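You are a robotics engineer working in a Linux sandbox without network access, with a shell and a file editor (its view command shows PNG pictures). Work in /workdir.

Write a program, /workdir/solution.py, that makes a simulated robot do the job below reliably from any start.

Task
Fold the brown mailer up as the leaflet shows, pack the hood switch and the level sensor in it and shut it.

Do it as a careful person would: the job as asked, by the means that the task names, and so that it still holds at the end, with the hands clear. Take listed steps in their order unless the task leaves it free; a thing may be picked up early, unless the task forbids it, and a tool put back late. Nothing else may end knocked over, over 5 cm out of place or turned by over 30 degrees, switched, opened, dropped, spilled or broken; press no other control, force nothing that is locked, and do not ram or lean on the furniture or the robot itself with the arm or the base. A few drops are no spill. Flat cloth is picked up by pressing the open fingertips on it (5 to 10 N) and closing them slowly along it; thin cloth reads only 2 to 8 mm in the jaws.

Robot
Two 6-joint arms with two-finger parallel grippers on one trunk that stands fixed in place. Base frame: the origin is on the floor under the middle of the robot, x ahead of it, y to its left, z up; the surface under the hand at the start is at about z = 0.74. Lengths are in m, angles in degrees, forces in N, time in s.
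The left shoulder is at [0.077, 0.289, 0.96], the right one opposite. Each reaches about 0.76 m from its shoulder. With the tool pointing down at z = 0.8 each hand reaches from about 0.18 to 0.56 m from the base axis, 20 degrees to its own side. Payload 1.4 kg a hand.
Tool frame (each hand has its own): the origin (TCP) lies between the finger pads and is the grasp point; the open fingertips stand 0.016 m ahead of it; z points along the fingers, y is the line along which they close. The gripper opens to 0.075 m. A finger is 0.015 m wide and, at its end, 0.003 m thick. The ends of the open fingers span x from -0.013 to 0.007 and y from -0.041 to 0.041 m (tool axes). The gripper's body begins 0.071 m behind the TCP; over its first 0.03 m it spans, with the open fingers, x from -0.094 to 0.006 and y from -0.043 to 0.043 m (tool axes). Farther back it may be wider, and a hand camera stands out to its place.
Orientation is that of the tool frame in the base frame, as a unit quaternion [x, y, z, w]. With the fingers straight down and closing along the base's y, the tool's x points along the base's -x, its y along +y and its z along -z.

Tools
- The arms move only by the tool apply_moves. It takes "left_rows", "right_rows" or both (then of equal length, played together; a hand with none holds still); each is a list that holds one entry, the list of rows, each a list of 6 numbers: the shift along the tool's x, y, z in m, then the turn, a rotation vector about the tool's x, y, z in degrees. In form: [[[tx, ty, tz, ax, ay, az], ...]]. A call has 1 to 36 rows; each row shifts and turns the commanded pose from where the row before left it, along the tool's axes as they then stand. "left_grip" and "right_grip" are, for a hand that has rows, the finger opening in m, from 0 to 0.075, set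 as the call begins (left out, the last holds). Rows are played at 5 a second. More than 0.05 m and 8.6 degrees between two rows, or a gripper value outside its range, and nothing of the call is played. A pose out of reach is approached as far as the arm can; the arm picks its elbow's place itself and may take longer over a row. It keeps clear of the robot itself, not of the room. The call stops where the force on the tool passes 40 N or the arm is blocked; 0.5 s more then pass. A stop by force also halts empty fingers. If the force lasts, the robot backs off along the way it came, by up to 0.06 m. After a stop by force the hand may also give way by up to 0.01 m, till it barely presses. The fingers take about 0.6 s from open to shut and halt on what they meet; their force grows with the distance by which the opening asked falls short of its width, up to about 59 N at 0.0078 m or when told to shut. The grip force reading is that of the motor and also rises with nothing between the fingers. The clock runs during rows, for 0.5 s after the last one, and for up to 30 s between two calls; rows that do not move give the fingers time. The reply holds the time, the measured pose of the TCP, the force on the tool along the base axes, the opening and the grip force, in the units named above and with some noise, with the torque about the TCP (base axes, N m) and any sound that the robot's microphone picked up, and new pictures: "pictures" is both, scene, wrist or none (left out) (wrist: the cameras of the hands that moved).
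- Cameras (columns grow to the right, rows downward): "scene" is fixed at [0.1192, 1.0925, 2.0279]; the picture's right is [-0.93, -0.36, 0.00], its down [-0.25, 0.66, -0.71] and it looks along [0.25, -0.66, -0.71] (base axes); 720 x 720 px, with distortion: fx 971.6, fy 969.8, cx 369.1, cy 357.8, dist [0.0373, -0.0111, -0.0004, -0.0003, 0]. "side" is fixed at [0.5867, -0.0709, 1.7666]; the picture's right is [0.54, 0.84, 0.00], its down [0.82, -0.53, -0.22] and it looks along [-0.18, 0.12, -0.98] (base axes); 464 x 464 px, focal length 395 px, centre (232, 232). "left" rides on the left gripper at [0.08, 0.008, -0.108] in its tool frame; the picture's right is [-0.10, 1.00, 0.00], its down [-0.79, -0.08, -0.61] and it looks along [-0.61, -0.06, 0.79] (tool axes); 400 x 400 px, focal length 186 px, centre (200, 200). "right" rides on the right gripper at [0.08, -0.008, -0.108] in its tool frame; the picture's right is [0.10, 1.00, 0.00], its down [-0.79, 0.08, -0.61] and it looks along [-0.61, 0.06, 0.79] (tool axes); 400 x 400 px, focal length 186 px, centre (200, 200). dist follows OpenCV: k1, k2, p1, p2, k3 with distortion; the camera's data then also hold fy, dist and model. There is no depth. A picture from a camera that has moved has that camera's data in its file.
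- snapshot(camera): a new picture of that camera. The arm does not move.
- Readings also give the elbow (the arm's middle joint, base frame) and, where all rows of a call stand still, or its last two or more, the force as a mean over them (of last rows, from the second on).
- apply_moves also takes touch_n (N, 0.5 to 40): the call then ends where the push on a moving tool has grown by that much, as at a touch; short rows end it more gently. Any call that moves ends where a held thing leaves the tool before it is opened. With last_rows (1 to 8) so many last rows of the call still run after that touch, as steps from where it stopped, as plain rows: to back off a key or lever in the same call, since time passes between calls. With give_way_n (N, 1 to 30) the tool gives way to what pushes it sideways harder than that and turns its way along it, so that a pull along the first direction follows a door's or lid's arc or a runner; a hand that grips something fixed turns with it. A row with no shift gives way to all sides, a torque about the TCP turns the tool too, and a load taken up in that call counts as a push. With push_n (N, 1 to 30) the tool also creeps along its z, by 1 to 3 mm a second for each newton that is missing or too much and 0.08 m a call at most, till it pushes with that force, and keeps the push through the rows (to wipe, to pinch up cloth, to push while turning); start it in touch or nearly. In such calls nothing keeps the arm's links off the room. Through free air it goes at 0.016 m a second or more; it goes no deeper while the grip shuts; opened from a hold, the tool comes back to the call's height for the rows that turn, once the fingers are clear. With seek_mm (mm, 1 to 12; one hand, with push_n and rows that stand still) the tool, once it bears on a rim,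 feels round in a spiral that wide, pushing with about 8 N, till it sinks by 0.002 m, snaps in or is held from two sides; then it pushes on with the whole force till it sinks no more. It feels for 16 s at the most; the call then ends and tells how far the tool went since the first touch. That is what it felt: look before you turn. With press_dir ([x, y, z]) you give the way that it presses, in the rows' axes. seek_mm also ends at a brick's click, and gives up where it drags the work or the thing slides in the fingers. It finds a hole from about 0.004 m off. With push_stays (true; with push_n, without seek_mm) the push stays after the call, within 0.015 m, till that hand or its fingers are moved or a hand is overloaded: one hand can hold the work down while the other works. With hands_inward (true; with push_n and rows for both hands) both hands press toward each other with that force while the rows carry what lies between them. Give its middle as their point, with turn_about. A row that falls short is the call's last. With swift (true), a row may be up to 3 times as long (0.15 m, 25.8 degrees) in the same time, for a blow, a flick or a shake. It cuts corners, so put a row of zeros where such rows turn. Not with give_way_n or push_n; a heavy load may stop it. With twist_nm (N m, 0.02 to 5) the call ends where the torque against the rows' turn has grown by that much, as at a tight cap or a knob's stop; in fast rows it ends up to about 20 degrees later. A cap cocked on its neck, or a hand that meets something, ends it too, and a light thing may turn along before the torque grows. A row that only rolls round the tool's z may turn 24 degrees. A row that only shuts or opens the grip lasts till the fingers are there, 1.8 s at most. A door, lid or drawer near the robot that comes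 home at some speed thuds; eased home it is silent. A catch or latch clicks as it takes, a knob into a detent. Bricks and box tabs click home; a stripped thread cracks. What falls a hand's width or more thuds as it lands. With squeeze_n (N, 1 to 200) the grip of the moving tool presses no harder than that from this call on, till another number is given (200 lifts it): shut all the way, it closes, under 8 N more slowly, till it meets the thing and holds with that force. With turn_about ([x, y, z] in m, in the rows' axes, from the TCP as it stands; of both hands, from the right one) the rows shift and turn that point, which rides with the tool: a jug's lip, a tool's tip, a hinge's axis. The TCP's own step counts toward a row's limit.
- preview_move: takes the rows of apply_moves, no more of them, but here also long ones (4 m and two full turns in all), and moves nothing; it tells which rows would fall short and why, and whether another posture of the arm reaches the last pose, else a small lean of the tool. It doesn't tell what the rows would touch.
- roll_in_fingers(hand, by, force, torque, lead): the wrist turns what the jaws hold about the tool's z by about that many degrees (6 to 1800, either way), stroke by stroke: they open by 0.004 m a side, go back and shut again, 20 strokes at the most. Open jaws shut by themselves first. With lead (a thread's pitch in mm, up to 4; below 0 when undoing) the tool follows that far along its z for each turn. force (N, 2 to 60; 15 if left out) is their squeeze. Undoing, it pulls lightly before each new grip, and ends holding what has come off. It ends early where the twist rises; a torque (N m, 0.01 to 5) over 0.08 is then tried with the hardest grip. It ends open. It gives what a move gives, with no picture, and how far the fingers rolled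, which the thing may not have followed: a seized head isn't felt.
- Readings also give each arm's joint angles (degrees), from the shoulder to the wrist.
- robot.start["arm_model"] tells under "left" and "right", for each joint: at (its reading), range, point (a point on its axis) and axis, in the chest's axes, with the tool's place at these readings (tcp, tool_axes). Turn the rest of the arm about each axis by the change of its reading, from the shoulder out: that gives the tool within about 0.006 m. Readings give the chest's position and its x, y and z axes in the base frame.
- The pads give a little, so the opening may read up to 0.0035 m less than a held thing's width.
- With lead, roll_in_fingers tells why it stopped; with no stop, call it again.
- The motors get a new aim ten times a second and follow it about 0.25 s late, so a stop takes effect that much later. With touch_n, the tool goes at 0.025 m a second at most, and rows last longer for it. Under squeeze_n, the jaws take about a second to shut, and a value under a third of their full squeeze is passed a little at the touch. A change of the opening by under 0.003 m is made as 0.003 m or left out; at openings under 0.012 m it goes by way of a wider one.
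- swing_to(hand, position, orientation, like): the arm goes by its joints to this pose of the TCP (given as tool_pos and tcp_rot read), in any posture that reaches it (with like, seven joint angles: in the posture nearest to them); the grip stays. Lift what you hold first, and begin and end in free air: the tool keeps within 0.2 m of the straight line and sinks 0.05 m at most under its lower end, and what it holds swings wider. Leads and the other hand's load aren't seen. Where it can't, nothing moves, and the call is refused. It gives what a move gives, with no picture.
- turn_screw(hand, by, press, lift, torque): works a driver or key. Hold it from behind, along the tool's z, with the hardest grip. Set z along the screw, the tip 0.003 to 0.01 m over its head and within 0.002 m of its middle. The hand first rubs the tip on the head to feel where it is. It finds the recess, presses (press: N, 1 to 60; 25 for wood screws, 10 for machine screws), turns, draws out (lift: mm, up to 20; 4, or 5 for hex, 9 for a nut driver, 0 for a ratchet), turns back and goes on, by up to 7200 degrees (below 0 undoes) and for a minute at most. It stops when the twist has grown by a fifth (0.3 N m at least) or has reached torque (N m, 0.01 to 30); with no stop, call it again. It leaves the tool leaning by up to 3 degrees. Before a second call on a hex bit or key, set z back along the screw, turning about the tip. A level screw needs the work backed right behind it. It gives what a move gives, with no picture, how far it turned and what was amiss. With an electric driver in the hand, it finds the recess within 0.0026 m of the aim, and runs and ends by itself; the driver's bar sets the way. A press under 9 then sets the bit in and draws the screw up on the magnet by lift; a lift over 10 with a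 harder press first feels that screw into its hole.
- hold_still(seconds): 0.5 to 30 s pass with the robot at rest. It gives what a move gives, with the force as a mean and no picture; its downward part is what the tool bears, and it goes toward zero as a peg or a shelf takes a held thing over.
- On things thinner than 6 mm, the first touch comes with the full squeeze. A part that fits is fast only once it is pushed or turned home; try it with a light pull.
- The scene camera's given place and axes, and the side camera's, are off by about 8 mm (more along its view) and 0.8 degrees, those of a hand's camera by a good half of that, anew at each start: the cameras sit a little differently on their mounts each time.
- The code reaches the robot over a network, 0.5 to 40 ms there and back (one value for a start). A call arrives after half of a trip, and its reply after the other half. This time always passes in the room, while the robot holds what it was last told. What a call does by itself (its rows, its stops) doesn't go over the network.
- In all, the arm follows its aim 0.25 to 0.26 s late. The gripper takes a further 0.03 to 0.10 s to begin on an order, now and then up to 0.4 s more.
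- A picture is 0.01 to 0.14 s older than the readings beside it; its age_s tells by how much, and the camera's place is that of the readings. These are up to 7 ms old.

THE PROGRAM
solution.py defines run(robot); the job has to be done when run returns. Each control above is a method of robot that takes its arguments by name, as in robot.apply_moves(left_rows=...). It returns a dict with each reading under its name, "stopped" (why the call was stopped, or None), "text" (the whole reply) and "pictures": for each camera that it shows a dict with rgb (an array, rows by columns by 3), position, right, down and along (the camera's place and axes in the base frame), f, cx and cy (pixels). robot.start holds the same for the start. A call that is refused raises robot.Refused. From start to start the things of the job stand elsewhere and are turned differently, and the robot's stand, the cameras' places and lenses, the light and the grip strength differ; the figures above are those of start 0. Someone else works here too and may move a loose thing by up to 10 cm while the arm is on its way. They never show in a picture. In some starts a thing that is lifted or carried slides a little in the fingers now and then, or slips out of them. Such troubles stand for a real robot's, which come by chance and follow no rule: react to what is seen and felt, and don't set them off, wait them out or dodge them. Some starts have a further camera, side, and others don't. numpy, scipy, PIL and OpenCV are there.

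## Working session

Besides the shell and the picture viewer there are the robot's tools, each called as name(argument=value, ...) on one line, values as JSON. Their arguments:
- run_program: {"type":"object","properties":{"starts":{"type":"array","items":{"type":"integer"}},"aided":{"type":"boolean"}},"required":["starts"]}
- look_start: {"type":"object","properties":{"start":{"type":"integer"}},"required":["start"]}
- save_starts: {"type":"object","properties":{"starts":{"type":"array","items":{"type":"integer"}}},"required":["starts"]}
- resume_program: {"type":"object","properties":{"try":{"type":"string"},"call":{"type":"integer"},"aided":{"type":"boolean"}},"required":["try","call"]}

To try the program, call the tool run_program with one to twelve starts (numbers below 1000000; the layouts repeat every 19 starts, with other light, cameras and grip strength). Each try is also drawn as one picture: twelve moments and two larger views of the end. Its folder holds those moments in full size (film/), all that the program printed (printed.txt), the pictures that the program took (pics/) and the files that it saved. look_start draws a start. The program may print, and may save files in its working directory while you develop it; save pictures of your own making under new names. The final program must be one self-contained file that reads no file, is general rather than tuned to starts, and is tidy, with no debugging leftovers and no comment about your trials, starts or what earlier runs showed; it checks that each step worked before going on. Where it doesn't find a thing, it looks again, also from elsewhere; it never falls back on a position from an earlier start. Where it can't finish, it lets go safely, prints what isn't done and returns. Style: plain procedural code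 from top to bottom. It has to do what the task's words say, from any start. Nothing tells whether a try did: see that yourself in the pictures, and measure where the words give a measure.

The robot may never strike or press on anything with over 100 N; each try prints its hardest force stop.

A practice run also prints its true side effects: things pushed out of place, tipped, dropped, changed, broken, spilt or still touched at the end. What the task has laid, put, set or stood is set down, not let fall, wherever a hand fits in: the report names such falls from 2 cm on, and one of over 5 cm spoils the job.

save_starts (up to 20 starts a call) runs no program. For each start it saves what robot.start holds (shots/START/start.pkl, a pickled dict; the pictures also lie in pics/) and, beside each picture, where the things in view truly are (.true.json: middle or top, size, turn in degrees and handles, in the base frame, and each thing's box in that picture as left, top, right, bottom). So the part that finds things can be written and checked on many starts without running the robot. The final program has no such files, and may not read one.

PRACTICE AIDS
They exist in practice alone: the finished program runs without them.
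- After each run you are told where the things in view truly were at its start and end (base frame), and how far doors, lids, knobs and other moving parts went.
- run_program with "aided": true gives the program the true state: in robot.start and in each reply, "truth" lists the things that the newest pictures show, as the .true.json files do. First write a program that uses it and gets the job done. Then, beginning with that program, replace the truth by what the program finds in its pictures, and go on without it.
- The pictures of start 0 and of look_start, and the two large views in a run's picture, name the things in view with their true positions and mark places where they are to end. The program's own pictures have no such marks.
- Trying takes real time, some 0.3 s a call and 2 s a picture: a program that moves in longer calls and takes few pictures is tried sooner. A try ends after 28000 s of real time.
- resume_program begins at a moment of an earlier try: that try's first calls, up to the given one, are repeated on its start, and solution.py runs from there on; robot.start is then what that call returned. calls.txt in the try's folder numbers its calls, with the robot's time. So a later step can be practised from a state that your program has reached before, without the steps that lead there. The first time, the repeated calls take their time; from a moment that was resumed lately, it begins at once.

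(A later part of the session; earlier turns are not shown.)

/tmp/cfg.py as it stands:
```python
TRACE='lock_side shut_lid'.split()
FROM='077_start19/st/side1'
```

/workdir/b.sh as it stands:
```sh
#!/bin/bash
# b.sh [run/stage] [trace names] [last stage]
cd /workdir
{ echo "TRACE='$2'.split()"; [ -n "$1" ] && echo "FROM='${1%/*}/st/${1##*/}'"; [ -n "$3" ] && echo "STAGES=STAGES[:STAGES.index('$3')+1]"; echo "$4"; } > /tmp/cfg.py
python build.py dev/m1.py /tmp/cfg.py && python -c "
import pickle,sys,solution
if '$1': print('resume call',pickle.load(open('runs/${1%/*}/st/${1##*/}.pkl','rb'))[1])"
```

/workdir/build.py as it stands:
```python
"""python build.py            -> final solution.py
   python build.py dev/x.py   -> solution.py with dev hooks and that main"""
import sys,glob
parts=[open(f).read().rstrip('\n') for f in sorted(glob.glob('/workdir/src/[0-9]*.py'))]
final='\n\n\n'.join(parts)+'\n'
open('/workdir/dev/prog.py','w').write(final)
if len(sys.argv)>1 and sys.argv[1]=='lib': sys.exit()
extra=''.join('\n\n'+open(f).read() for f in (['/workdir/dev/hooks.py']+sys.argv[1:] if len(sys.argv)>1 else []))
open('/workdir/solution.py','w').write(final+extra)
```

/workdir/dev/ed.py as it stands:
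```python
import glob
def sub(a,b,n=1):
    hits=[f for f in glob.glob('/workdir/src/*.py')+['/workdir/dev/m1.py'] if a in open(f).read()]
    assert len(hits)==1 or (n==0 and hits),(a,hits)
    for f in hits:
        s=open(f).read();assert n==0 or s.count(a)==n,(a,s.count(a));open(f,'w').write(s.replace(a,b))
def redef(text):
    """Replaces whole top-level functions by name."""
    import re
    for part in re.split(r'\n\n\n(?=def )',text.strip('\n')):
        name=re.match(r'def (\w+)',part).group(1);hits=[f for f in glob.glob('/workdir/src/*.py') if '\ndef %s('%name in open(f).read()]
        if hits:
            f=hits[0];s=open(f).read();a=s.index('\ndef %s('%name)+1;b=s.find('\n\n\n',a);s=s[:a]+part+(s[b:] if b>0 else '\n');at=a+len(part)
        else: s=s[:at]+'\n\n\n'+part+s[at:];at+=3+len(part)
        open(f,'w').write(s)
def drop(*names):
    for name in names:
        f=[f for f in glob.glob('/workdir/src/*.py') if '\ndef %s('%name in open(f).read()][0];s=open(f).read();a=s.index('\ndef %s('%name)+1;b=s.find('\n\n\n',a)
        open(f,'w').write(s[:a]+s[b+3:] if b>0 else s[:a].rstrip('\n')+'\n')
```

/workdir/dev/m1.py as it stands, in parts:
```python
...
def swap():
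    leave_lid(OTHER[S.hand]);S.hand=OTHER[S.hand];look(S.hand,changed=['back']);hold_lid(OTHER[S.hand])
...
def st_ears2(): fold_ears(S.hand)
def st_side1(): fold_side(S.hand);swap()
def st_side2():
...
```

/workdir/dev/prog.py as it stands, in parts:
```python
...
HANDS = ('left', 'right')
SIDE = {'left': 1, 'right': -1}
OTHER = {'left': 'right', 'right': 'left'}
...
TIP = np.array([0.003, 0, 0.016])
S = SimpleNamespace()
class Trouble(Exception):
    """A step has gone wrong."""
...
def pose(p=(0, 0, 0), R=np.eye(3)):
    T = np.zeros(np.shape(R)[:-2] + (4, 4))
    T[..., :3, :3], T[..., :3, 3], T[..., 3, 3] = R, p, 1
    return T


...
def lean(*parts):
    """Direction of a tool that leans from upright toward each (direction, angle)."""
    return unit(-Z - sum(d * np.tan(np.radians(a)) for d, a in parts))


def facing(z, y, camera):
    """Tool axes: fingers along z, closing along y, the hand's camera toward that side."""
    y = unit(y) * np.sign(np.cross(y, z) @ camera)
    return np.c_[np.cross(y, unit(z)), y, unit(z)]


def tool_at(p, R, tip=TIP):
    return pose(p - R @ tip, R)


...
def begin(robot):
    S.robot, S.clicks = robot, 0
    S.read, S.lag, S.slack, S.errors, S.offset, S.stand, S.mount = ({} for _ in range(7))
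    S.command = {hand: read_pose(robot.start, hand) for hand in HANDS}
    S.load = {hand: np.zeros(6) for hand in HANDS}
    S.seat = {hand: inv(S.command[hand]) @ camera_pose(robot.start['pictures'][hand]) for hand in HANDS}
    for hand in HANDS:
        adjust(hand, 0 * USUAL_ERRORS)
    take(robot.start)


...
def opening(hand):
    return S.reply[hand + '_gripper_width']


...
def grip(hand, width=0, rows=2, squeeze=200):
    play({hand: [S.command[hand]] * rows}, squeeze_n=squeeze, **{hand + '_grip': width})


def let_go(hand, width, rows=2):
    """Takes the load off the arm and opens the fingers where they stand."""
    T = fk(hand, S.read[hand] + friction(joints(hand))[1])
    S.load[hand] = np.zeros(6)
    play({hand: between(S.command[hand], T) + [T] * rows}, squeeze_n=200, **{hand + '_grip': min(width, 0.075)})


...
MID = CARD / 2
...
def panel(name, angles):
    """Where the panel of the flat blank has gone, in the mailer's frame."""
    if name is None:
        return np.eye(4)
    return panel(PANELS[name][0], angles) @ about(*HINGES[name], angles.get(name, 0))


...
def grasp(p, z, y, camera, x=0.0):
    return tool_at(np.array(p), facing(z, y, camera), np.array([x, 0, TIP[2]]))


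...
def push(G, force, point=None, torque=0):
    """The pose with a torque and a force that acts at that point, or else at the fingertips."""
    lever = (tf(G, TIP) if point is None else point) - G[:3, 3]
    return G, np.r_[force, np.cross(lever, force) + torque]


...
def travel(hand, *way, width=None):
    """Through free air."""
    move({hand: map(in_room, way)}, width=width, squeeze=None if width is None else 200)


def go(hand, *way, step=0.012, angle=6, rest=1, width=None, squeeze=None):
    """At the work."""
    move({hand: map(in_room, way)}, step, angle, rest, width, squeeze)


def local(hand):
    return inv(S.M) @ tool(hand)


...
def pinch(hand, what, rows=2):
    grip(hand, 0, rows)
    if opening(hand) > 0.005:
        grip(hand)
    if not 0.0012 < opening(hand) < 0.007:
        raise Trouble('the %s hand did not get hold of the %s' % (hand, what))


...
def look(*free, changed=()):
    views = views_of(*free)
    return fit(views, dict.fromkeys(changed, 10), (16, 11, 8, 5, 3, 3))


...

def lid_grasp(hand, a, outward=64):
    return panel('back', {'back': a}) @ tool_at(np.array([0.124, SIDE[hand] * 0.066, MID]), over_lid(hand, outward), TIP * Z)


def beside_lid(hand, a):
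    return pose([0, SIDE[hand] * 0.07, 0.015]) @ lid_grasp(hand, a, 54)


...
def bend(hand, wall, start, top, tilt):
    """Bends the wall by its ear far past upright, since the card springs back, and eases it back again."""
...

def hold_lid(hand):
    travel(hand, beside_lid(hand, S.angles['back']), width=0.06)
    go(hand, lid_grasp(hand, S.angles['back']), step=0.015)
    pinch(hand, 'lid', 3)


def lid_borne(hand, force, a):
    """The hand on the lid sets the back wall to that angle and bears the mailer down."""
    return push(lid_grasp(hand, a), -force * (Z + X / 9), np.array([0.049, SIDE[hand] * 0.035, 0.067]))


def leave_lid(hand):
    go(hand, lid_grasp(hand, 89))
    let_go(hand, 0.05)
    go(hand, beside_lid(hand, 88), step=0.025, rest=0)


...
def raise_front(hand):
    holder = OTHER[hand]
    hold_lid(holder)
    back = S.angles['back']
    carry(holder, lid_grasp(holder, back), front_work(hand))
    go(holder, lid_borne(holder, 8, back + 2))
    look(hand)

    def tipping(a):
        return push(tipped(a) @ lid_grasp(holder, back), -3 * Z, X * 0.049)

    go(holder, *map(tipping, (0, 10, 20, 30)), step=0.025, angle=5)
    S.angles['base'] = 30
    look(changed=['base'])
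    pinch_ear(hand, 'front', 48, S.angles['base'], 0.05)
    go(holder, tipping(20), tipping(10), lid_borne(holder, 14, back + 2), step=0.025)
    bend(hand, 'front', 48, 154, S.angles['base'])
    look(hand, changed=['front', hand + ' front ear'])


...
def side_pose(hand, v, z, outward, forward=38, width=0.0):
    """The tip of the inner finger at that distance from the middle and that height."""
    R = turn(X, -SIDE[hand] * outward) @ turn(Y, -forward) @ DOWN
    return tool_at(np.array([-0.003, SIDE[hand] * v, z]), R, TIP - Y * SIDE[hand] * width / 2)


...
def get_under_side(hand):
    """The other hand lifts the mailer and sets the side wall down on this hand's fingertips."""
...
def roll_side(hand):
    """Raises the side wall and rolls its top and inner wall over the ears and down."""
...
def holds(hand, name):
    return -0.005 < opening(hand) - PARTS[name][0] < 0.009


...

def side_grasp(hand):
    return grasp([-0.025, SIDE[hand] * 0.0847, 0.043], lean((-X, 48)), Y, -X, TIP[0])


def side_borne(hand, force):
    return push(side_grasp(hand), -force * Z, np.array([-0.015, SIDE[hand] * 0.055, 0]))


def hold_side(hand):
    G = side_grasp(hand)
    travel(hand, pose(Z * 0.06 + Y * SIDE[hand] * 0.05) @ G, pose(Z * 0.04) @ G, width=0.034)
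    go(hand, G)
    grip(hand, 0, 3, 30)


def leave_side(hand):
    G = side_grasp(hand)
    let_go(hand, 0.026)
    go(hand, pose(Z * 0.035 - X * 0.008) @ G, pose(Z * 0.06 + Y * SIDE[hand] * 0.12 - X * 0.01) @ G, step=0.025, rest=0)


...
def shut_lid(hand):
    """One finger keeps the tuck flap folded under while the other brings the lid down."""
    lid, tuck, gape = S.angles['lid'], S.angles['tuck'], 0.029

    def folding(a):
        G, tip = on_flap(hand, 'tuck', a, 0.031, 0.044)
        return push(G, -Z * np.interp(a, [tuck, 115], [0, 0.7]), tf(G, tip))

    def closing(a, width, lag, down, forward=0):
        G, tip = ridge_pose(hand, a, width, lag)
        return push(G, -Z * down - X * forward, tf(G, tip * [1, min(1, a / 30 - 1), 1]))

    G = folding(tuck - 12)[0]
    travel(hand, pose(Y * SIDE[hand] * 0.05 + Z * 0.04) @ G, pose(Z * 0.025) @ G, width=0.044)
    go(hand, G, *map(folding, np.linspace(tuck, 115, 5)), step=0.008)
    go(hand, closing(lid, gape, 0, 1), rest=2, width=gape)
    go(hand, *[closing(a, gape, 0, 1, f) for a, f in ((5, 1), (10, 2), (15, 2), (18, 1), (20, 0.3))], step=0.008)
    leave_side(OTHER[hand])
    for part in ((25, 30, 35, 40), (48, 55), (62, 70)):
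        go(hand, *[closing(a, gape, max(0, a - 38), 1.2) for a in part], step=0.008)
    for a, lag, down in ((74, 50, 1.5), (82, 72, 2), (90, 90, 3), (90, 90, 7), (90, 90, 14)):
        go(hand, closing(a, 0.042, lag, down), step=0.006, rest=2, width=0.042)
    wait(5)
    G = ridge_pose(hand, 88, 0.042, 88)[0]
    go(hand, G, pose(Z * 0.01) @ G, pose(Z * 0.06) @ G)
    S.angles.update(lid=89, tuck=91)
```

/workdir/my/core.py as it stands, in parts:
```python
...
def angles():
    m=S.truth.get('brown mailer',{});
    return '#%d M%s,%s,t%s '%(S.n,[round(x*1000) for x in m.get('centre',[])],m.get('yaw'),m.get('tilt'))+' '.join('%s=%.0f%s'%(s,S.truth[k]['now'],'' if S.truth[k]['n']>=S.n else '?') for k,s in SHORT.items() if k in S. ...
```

```bash
cd /workdir && PYTHONPATH=dev python - <<'EOF'
from ed import *
redef('''
def lock_side(hand, first):
    """Pinches the doubled wall lightly and strokes it downward until its tab clicks into the base.

    The ears bar its way unless their walls are upright. At the first side the pinch keeps the back wall so,
    and the other hand goes over to the front wall.
    """
    holder, before = OTHER[hand], S.clicks
    for squeeze in (7, 7.9, 12):
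        go(hand, side_pose(hand, 0.0835, 0.03, 0), step=0.008, width=0.015, squeeze=200)
        grip(hand, 0, 4, squeeze)
        if first and S.holds[holder] == 'lid':
            release(holder)
            hold_front(holder)
        G = local(hand)
        for force in (9, 13, 17, 21):
            go(hand, push(side_pose(hand, 0.0847, 0.02, 0), -Z * force), step=0.004, rest=2)
            if S.clicks > before or G[2, 3] - local(hand)[2, 3] > 0.012:
                break
        go(hand, local(hand))
        if S.clicks > before:
            break
    let_go(hand, 0.03)
    go(hand, side_pose(hand, 0.088, 0.02, 10), side_pose(hand, 0.088, 0.065, 15), side_pose(hand, 0.12, 0.1, 20, 30),
       step=0.03, rest=0)


def fold_side(hand, first):
    before = S.clicks
    get_under_side(hand)
    look()
    roll_side(hand)
    lock_side(hand, first)
    S.angles.update(front=88, back=90)
    look(hand)
    if S.clicks == before:
        raise Trouble('side')
''')
drop('hold_lid','leave_lid','hold_side','leave_side','side_grasp','side_borne','lid_borne','lid_grasp','beside_lid','holding','over_lid')
open('src/53_hold.py','w').write('''# ---------------------------------------------------------------- holding the mailer

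def over_lid(hand, outward):
    """Tool axes on the flat blank that point from the tuck flap to the base and close across the card."""
    return facing(-X - Y * SIDE[hand] * np.tan(np.radians(outward)), Z, Y * SIDE[hand])


def lid_grasp(hand, a, outward=64):
    G = tool_at(np.array([0.124, SIDE[hand] * 0.066, MID]), over_lid(hand, outward), TIP * Z)
    return panel('back', {'back': a}) @ G


def beside_lid(hand, a):
    return pose([0, SIDE[hand] * 0.07, 0.015]) @ lid_grasp(hand, a, 54)


def front_grasp(hand, a):
    out = Y * SIDE[hand]
    return panel('front', {'front': a}) @ grasp(-X * 0.08 + out * 0.04 + Z * MID, X - out, Z, out)


def side_grasp(hand):
    return grasp([-0.025, SIDE[hand] * 0.0847, 0.043], lean((-X, 48)), Y, -X, TIP[0])


def holding(hand):
    return [(hand, lid_grasp(hand, 88)), (hand, beside_lid(hand, 88))]


def lid_borne(hand, force, a):
    """The hand on the lid sets the back wall to that angle and bears the mailer down."""
    return push(lid_grasp(hand, a), -force * (Z + X / 9), np.array([0.049, SIDE[hand] * 0.035, 0.067]))


def side_borne(hand, force):
    return push(side_grasp(hand), -force * Z, np.array([-0.015, SIDE[hand] * 0.055, 0]))


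def hold_lid(hand):
    travel(hand, beside_lid(hand, S.angles['back']), width=0.06)
    S.holds[hand] = 'lid'
    go(hand, lid_grasp(hand, S.angles['back']), step=0.015)
    pinch(hand, 'lid', 3)


def hold_front(hand):
    G = front_grasp(hand, S.angles['front'])
    travel(hand, pose([0, SIDE[hand] * 0.08, 0.06]) @ G, pose(Z * 0.04) @ G, width=0.04)
    S.holds[hand] = 'front'
    go(hand, G)
    pinch(hand, 'front wall')
    go(hand, push(front_grasp(hand, 93), -12 * Z, np.array([-0.049, SIDE[hand] * 0.03, 0]), Y * 0.22), angle=3)


def hold_side(hand):
    G = side_grasp(hand)
    travel(hand, pose([0, SIDE[hand] * 0.05, 0.06]) @ G, pose(Z * 0.04) @ G, width=0.034)
    S.holds[hand] = 'side'
    go(hand, G)
    grip(hand, 0, 3, 30)
    if not 0.006 < opening(hand) < 0.014:
        raise Trouble('the %s hand did not get hold of the side wall' % hand)


def release(hand):
    """Lets go of the mailer and draws the hand clear of it."""
    held, S.holds[hand] = S.holds[hand], None
    if held is None:
        return
    go(hand, local(hand), rest=0)
    let_go(hand, 0.05 if held == 'lid' else 0.026)
    if held == 'lid':
        go(hand, beside_lid(hand, S.angles['back']), step=0.025, rest=0)
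    else:
        go(hand, *[pose([-0.008, SIDE[hand] * v, z]) @ local(hand) for v, z in ((0, 0.038), (0.12, 0.06))],
           step=0.025, rest=0)
''')
sub("leave_side(OTHER[hand])","release(OTHER[hand])")
sub("leave_lid(","release(",0)
sub("fold_side(S.hand);swap()","fold_side(S.hand,True);swap()");sub("fold_side(S.hand);","fold_side(S.hand,False);")
sub("    S.robot, S.clicks = robot, 0\n","    S.robot, S.clicks, S.holds = robot, 0, dict.fromkeys(HANDS)\n")
sub("bend(hand, 'front', 48, 154,","bend(hand, 'front', 48, 151,")
EOF
./b.sh 077_start19/side1 "lock_side shut_lid" "" "S.holds=dict(left='lid',right=None)"
```

```text
resume call 168
```

resume_program(try="077_start19", call=168, aided=true)

```text
start 19: the program ran to its end; ended at 376 s after 74 calls; force stops 0; side effects: returns box front is still touched; picture: runs/080_start19/film.png
truly, at the start (base frame, m): brown mailer middle [0.441, -0.029, 0.741], turned -88.0 degrees; hood switch middle [0.491, 0.303, 0.748], turned -63.0 degrees; brown mailer inside top [0.445, -0.029, 0.743], turned -88.0 degrees; level sensor middle [0.547, -0.329, 0.748], turned -83.0 degrees; brown mailer left front ear middle [0.363, 0.074, 0.741], turned to -0.0 degrees (shut 90.0, open 0.0); brown mailer front wall middle [0.365, -0.032, 0.741], turned to 0.0 degrees (shut 90.0, open 0.0); brown mailer left wall top middle [0.437, 0.117, 0.741], turned to -0.0 degrees (shut 90.0, open 0.0); brown mailer left outer wall middle [0.438, 0.087, 0.741], turned to -0.0 degrees (shut 90.0, open 0.0); brown mailer left inner wall middle [0.436, 0.147, 0.741], turned to -0.0 degrees (shut 90.0, open 0.0); brown mailer left back ear middle [0.513, 0.079, 0.741], turned to 0.0 degrees (shut 90.0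, open 0.0); brown mailer right front ear middle [0.37, -0.138, 0.741], turned to -0.0 degrees (shut 90.0, open 0.0); brown mailer back wall middle [0.518, -0.027, 0.741], turned to -0.0 degrees (shut 90.0, open 0.0); brown mailer right inner wall middle [0.447, -0.206, 0.741], turned to -0.0 degrees (shut 90.0, open 0.0); brown mailer right outer wall middle [0.445, -0.145, 0.741], turned to -0.0 degrees (shut 90.0, open 0.0); brown mailer left lid wing middle [0.59, 0.072, 0.741], turned to 0.0 degrees (shut 90.0, open 0.0); brown mailer right wall top middle [0.446, -0.176, 0.741], turned to -0.0 degrees (shut 90.0, open 0.0)
truly, at the end (base frame, m): brown mailer middle [0.423, 0.028, 0.741], turned -80.0 degrees; hood switch middle [0.488, 0.481, 0.748], turned -5.0 degrees; brown mailer inside top [0.427, 0.029, 0.743], turned -80.0 degrees; level sensor middle [0.515, -0.481, 0.748], turned -143.0 degrees; brown mailer left front ear middle [0.382, 0.108, 0.767], turned to 87.4 degrees (shut 90.0, open 0.0); brown mailer front wall middle [0.375, 0.02, 0.769], turned to 91.7 degrees (shut 90.0, open 0.0); brown mailer left back ear middle [0.438, 0.114, 0.769], turned to 97.4 degrees (shut 90.0, open 0.0); brown mailer left outer wall middle [0.403, 0.142, 0.742], turned to 0.8 degrees (shut 90.0, open 0.0); brown mailer back wall middle [0.473, 0.037, 0.769], turned to 86.3 degrees (shut 90.0, open 0.0); brown mailer left wall top middle [0.398, 0.173, 0.742], turned to -0.0 degrees (shut 90.0, open 0.0); brown mailer right inner wall middle [0.434, -0.037, 0.783], turned to 80.0 degrees (shut 90.0, open 0.0); brown mailer right lid wing middle [0.494, -0.058, 0.844], turned to -0.9 degrees (shut 90.0, open 0.0); brown mailer lid middle [0.478, 0.037, 0.844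], turned to 0.1 degrees (shut 90.0, open 0.0); brown mailer left lid wing middle [0.465, 0.133, 0.844], turned to -9.7 degrees (shut 90.0, open 0.0); brown mailer right front ear middle [0.411, -0.06, 0.767], turned to 89.9 degrees (shut 90.0, open 0.0); brown mailer left inner wall middle [0.393, 0.202, 0.743], turned to -0.1 degrees (shut 90.0, open 0.0)
truly, parts that move: brown mailer left front ear turns from 90 (shut) to 0 (open) degrees: -0 at the start, -0 to 87.5 on the way, 87.4 at the end; brown mailer front wall turns from 90 (shut) to 0 (open) degrees: 0 at the start, 0 to 91.7 on the way, 91.7 at the end; brown mailer left wall top turns from 90 (shut) to 0 (open) degrees: -0 at the start, -0 to -0 on the way, -0 at the end; brown mailer left outer wall turns from 90 (shut) to 0 (open) degrees: -0 at the start, -0 to 0.8 on the way, 0.8 at the end; brown mailer left inner wall turns from 90 (shut) to 0 (open) degrees: -0 at the start, -0.1 to -0 on the way, -0.1 at the end; brown mailer left back ear turns from 90 (shut) to 0 (open) degrees: 0 at the start, 0 to 97.5 on the way, 97.4 at the end; brown mailer right front ear turns from 90 (shut) to 0 (open) degrees: -0 at the start, -0 to 94.4 on the way, 89.9 at the end; brown mailer back wall turns from 90 (shut) to 0 (open) degrees: -0 at the start, -0 to 92.2 on the way, 86.3 at the end
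#174 313s  0.60 [424 28 10] e[-1 0 -0.0] F=79/78 B=90/90 lfe=87/88 lbe=98/98 rfe=92/92 rbe=98/97 ro=8/7 rt=4/5 ri=4/4
  #183 r [-7 -90 26] [-7 -75 26] w15.1/2 F 1 -1 -7  rfe=89 rbe=90 rw=-1 ro=90 rt=63 ri=108
  #185 r [-7 -90 26] w9.0/9 F 1 -1 0  ri=115
  #187 l [46 70 73] w2.2/59 F 5 -1 -2 
  #189 l [23 70 72] [72 70 73] w49.9/0 F -2 0 -2  lw=-10
  #191 l [29 138 89] [79 139 90] w49.9/0 F 0 -1 -5 
  #193 l [-76 44 66] [-37 44 74] w39.9/0 F -4 6 2 
  #195 l [-77 43 25] [-37 44 33] w39.9/0 F 1 1 4 
  #197 l [-56 43 29] w2.5/59 F 2 0 4 
  #199 l [-52 45 27] w2.6/59 F -8 2 15  F=92
  #201 r [-9 -90 20] w9.1/11 F -4 2 18 
  #203 r [-8 -90 16] w9.2/10 F -7 -3 17 
  #205 r [-11 -90 14] w9.0/9 F 5 5 11  rt=65
  #207 r [-6 -90 18] w9.0/9 F -2 2 0 
  #209 r [-7 -90 23] [-7 -75 23] w15.2/1 F 0 0 -8  B=86 ri=108
  #211 r [-7 -90 23] w8.8/11 F 2 0 -7  rt=63 ri=117
  #213 r [-9 -89 21] w8.8/12 F -3 -1 18 
  #215 r [-9 -89 19] w8.5/36 F -3 0 20 
  #217 r [-11 -90 17] w8.5/36 F -4 -1 25 
  #219 r [-13 -91 13] w8.5/36 F -6 0 25 
  #221 r [-7 -90 21] w8.5/36 F -10 -4 6 
  #223 r [-6 -91 27] [-6 -76 27] w15.0/0 F 0 -1 -7  ri=108
  #225 r [-6 -90 26] w8.5/36 F 0 0 0  ri=118
  #227 r [-8 -88 24] w8.5/35 F -3 -1 22 
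  #229 r [-8 -89 23] w8.5/36 F -8 -1 23 
  #231 r [-10 -90 20] w8.5/35 F -8 -2 25 
  #233 r [-12 -91 17] w8.5/35 F -10 -4 28 
  #235 r [-6 -90 25] w8.5/36 F -10 -3 8 
  #237 r [-7 -101 24] [-8 -70 23] w30.4/0 F -2 0 0  rt=60 ri=104
  #239 r [7 -136 98] [7 -108 108] w30.4/0 F 0 1 -5  ro=88 rt=58 ri=85
#242 376s  0.78 [423 28 10] e[-1 3 0.7] rt=58/90 ri=80/80
TROUBLE side1 side
```

```bash
cd /workdir; wc src/*.py dev/*.py; cat b.sh; cat src/65_sides.py
```

```text
   109    449   3042 src/00_maths.py
   234   1365  10017 src/10_arm.py
    61    446   3212 src/20_model.py
   252   1537  12282 src/30_sight.py
    55    349   2898 src/40_calibrate.py
    80    506   4052 src/45_room.py
    60    298   2153 src/50_work.py
    58    363   2624 src/52_look.py
    76    346   2650 src/53_hold.py
    79    475   3406 src/55_plan.py
   159    879   6363 src/60_walls.py
   120    763   5541 src/65_sides.py
   124    657   5005 src/70_parts.py
   114    812   5515 src/75_lid.py
    38    149   2693 dev/dry.py
    19     86   1117 dev/ed.py
    44    189   2815 dev/hooks.py
    64    222   4177 dev/m1.py
    14     35    844 dev/m_survey.py
    30    107   2071 dev/off.py
  1607   9245  68786 dev/prog.py
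  3397  19278 151263 total
#!/bin/bash
# b.sh [run/stage] [trace names] [last stage]
cd /workdir
{ echo "TRACE='$2'.split()"; [ -n "$1" ] && echo "FROM='${1%/*}/st/${1##*/}'"; [ -n "$3" ] && echo "STAGES=STAGES[:STAGES.index('$3')+1]"; echo "$4"; } > /tmp/cfg.py
python build.py dev/m1.py /tmp/cfg.py && python -c "
import pickle,sys,solution
if '$1': print('resume call',pickle.load(open('runs/${1%/*}/st/${1##*/}.pkl','rb'))[1])"
# ---------------------------------------------------------------- the ears and the side walls

def ear_pusher(hand, wall, a):
    """The fingertips on the outer face of an ear that is folded so far, and the way that they push."""
    B = panel('%s %s ear' % (hand, wall), {wall: min(S.angles[wall], 89), '%s %s ear' % (hand, wall): a})
    if wall == 'front':
        p = [-0.063, SIDE[hand] * 0.121, -0.003]
        stance = [np.interp(a, [0, 60, 110, 165], angles)
                  for angles in ((245, 215, 210, 210), (35, 22, 15, -3), (28, 39, 45, 45))]
    else:
        p = [np.interp(a, [60, 140], [0.072, 0.066]), SIDE[hand] * 0.117, -0.003]
        stance = 225, np.interp(a, [0, 110], [7, 40]), 48
    return poke(hand, tf(B, p), *stance), B[:3, 2]


def side_pose(hand, v, z, outward, forward=38, width=0.0):
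    """The tip of the inner finger at that distance from the middle and that height."""
    R = turn(X, -SIDE[hand] * outward) @ turn(Y, -forward) @ DOWN
    return tool_at(np.array([-0.003, SIDE[hand] * v, z]), R, TIP - Y * SIDE[hand] * width / 2)


def side_work(hand):
    return (holding('left') + holding('right')
            + [(hand, ear_pusher(hand, wall, a)[0]) for wall in ('front', 'back') for a in (-25, 60, 110, 165)]
            + [(hand, side_pose(hand, *place)) for place in ((0.22, 0.007, 60, 15), (0.133, 0.08, 43), (0.085, 0.01, 0))])


def fold_ear(hand, wall, top=165):
    """Pushes the ear inward, nearly flat against its wall, so that it stays at a right angle."""
    name = '%s %s ear' % (hand, wall)
    first = S.angles[name]

    def pushing(a, share=1):
        G, way = ear_pusher(hand, wall, a)
        return push(G, way * share * np.clip(0.2 * (a - first), 0, 2.2))

    G = ear_pusher(hand, wall, first - 25)[0]
    off = unit(Y * SIDE[hand] + Z * (wall == 'front' or first > 30))
    travel(hand, pose(off * 0.05 + Z * 0.05) @ G, width=0)
    go(hand, pose(off * 0.035) @ G, G, step=0.015, rest=0)
    go(hand, *map(pushing, np.linspace(first - 15, top, 15)), step=0.007, rest=10)
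    G = ear_pusher(hand, wall, 75)[0]
    go(hand, *[pushing(a, (a - 85) / (top - 85)) for a in np.linspace(top, 85, 5)[1:]], G, drawn_back(G, 0.08),
       step=0.02, rest=0)
    S.angles[name] = 92


def fold_ears(hand):
    holder = OTHER[hand]
    carry(holder, lid_grasp(holder, 89), side_work(hand))
    go(holder, lid_borne(holder, 12, 89))
    look(hand)
    for wall in ('front', 'back'):
        fold_ear(hand, wall)
        look(hand, changed=['%s %s ear' % (hand, wall)])


def get_under_side(hand):
    """The other hand lifts the mailer and sets the side wall down on this hand's fingertips."""
    holder, out = OTHER[hand], Y * SIDE[hand]
    H, G = lid_grasp(holder, S.angles['back'] - 4), side_pose(hand, 0.18, 0.007, 60, 15)
    go(holder, H, pose(Z * 0.025) @ H, step=0.01)
    travel(hand, pose(out * 0.05 + Z * 0.05) @ G, width=0)
    go(hand, pose(out * 0.04 + Z * 0.002) @ G, G, step=0.015)
    go(holder, H, lid_borne(holder, 3, 90), lid_borne(holder, 18, 92), step=0.01)


def roll_side(hand):
    """Raises the side wall and rolls its top and inner wall over the ears and down."""
    def pushing(v, z, outward, forward, width, force, a):
        return push(side_pose(hand, v, z, outward, forward, width), turn(X, SIDE[hand] * a) @ Z * force,
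                    np.array([-0.003, SIDE[hand] * v, z]))

    for angles, width in (((15, 30, 45), 0), ((65, 78, 90), 0.052)):
        go(hand, *[pushing(*([0.0882, MID] + 0.09 * cs(a)), np.interp(a, [20, 90], [60, 30]),
                           np.interp(a, [10, 60], [15, 38]), width, 1, a) for a in angles], rest=0, width=width)
    go(hand, *[pushing(*([0.085, 0.057] + np.interp(a, [0, 60, 90, 120], [0.034, 0.028, 0.028, 0.033]) * cs(90 + a)),
                       max(0, 30 - a / 3), 38, 0.052, 2.5, min(180, 90 + a)) for a in range(15, 121, 15)],
       step=0.008, rest=0)
    for width, z in ((0.038, 0.028), (0.028, 0.022), (0.019, 0.022), (0.0105, 0.025)):
        go(hand, pushing(0.0905 - width, z, 0, 38, width, 1.5, 180), step=0.008, rest=2, width=width)
    S.angles.update({hand + ' ' + part: 90 for part in ('outer', 'top', 'inner', 'front ear', 'back ear')})


def lock_side(hand, first):
    """Pinches the doubled wall lightly and strokes it downward until its tab clicks into the base.

    The ears bar its way unless their walls are upright. At the first side the pinch keeps the back wall so,
    and the other hand goes over to the front wall.
    """
    holder, before = OTHER[hand], S.clicks
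    for squeeze in (7, 7.9, 12):
        go(hand, side_pose(hand, 0.0835, 0.03, 0), step=0.008, width=0.015, squeeze=200)
        grip(hand, 0, 4, squeeze)
        if first and S.holds[holder] == 'lid':
            release(holder)
            hold_front(holder)
        G = local(hand)
        for force in (9, 13, 17, 21):
            go(hand, push(side_pose(hand, 0.0847, 0.02, 0), -Z * force), step=0.004, rest=2)
            if S.clicks > before or G[2, 3] - local(hand)[2, 3] > 0.012:
                break
        go(hand, local(hand))
        if S.clicks > before:
            break
    let_go(hand, 0.03)
    go(hand, side_pose(hand, 0.088, 0.02, 10), side_pose(hand, 0.088, 0.065, 15), side_pose(hand, 0.12, 0.1, 20, 30),
       step=0.03, rest=0)


def fold_side(hand, first):
    before = S.clicks
    get_under_side(hand)
    look()
    roll_side(hand)
    lock_side(hand, first)
    S.angles.update(front=88, back=90)
    look(hand)
    if S.clicks == before:
        raise Trouble('side')
```

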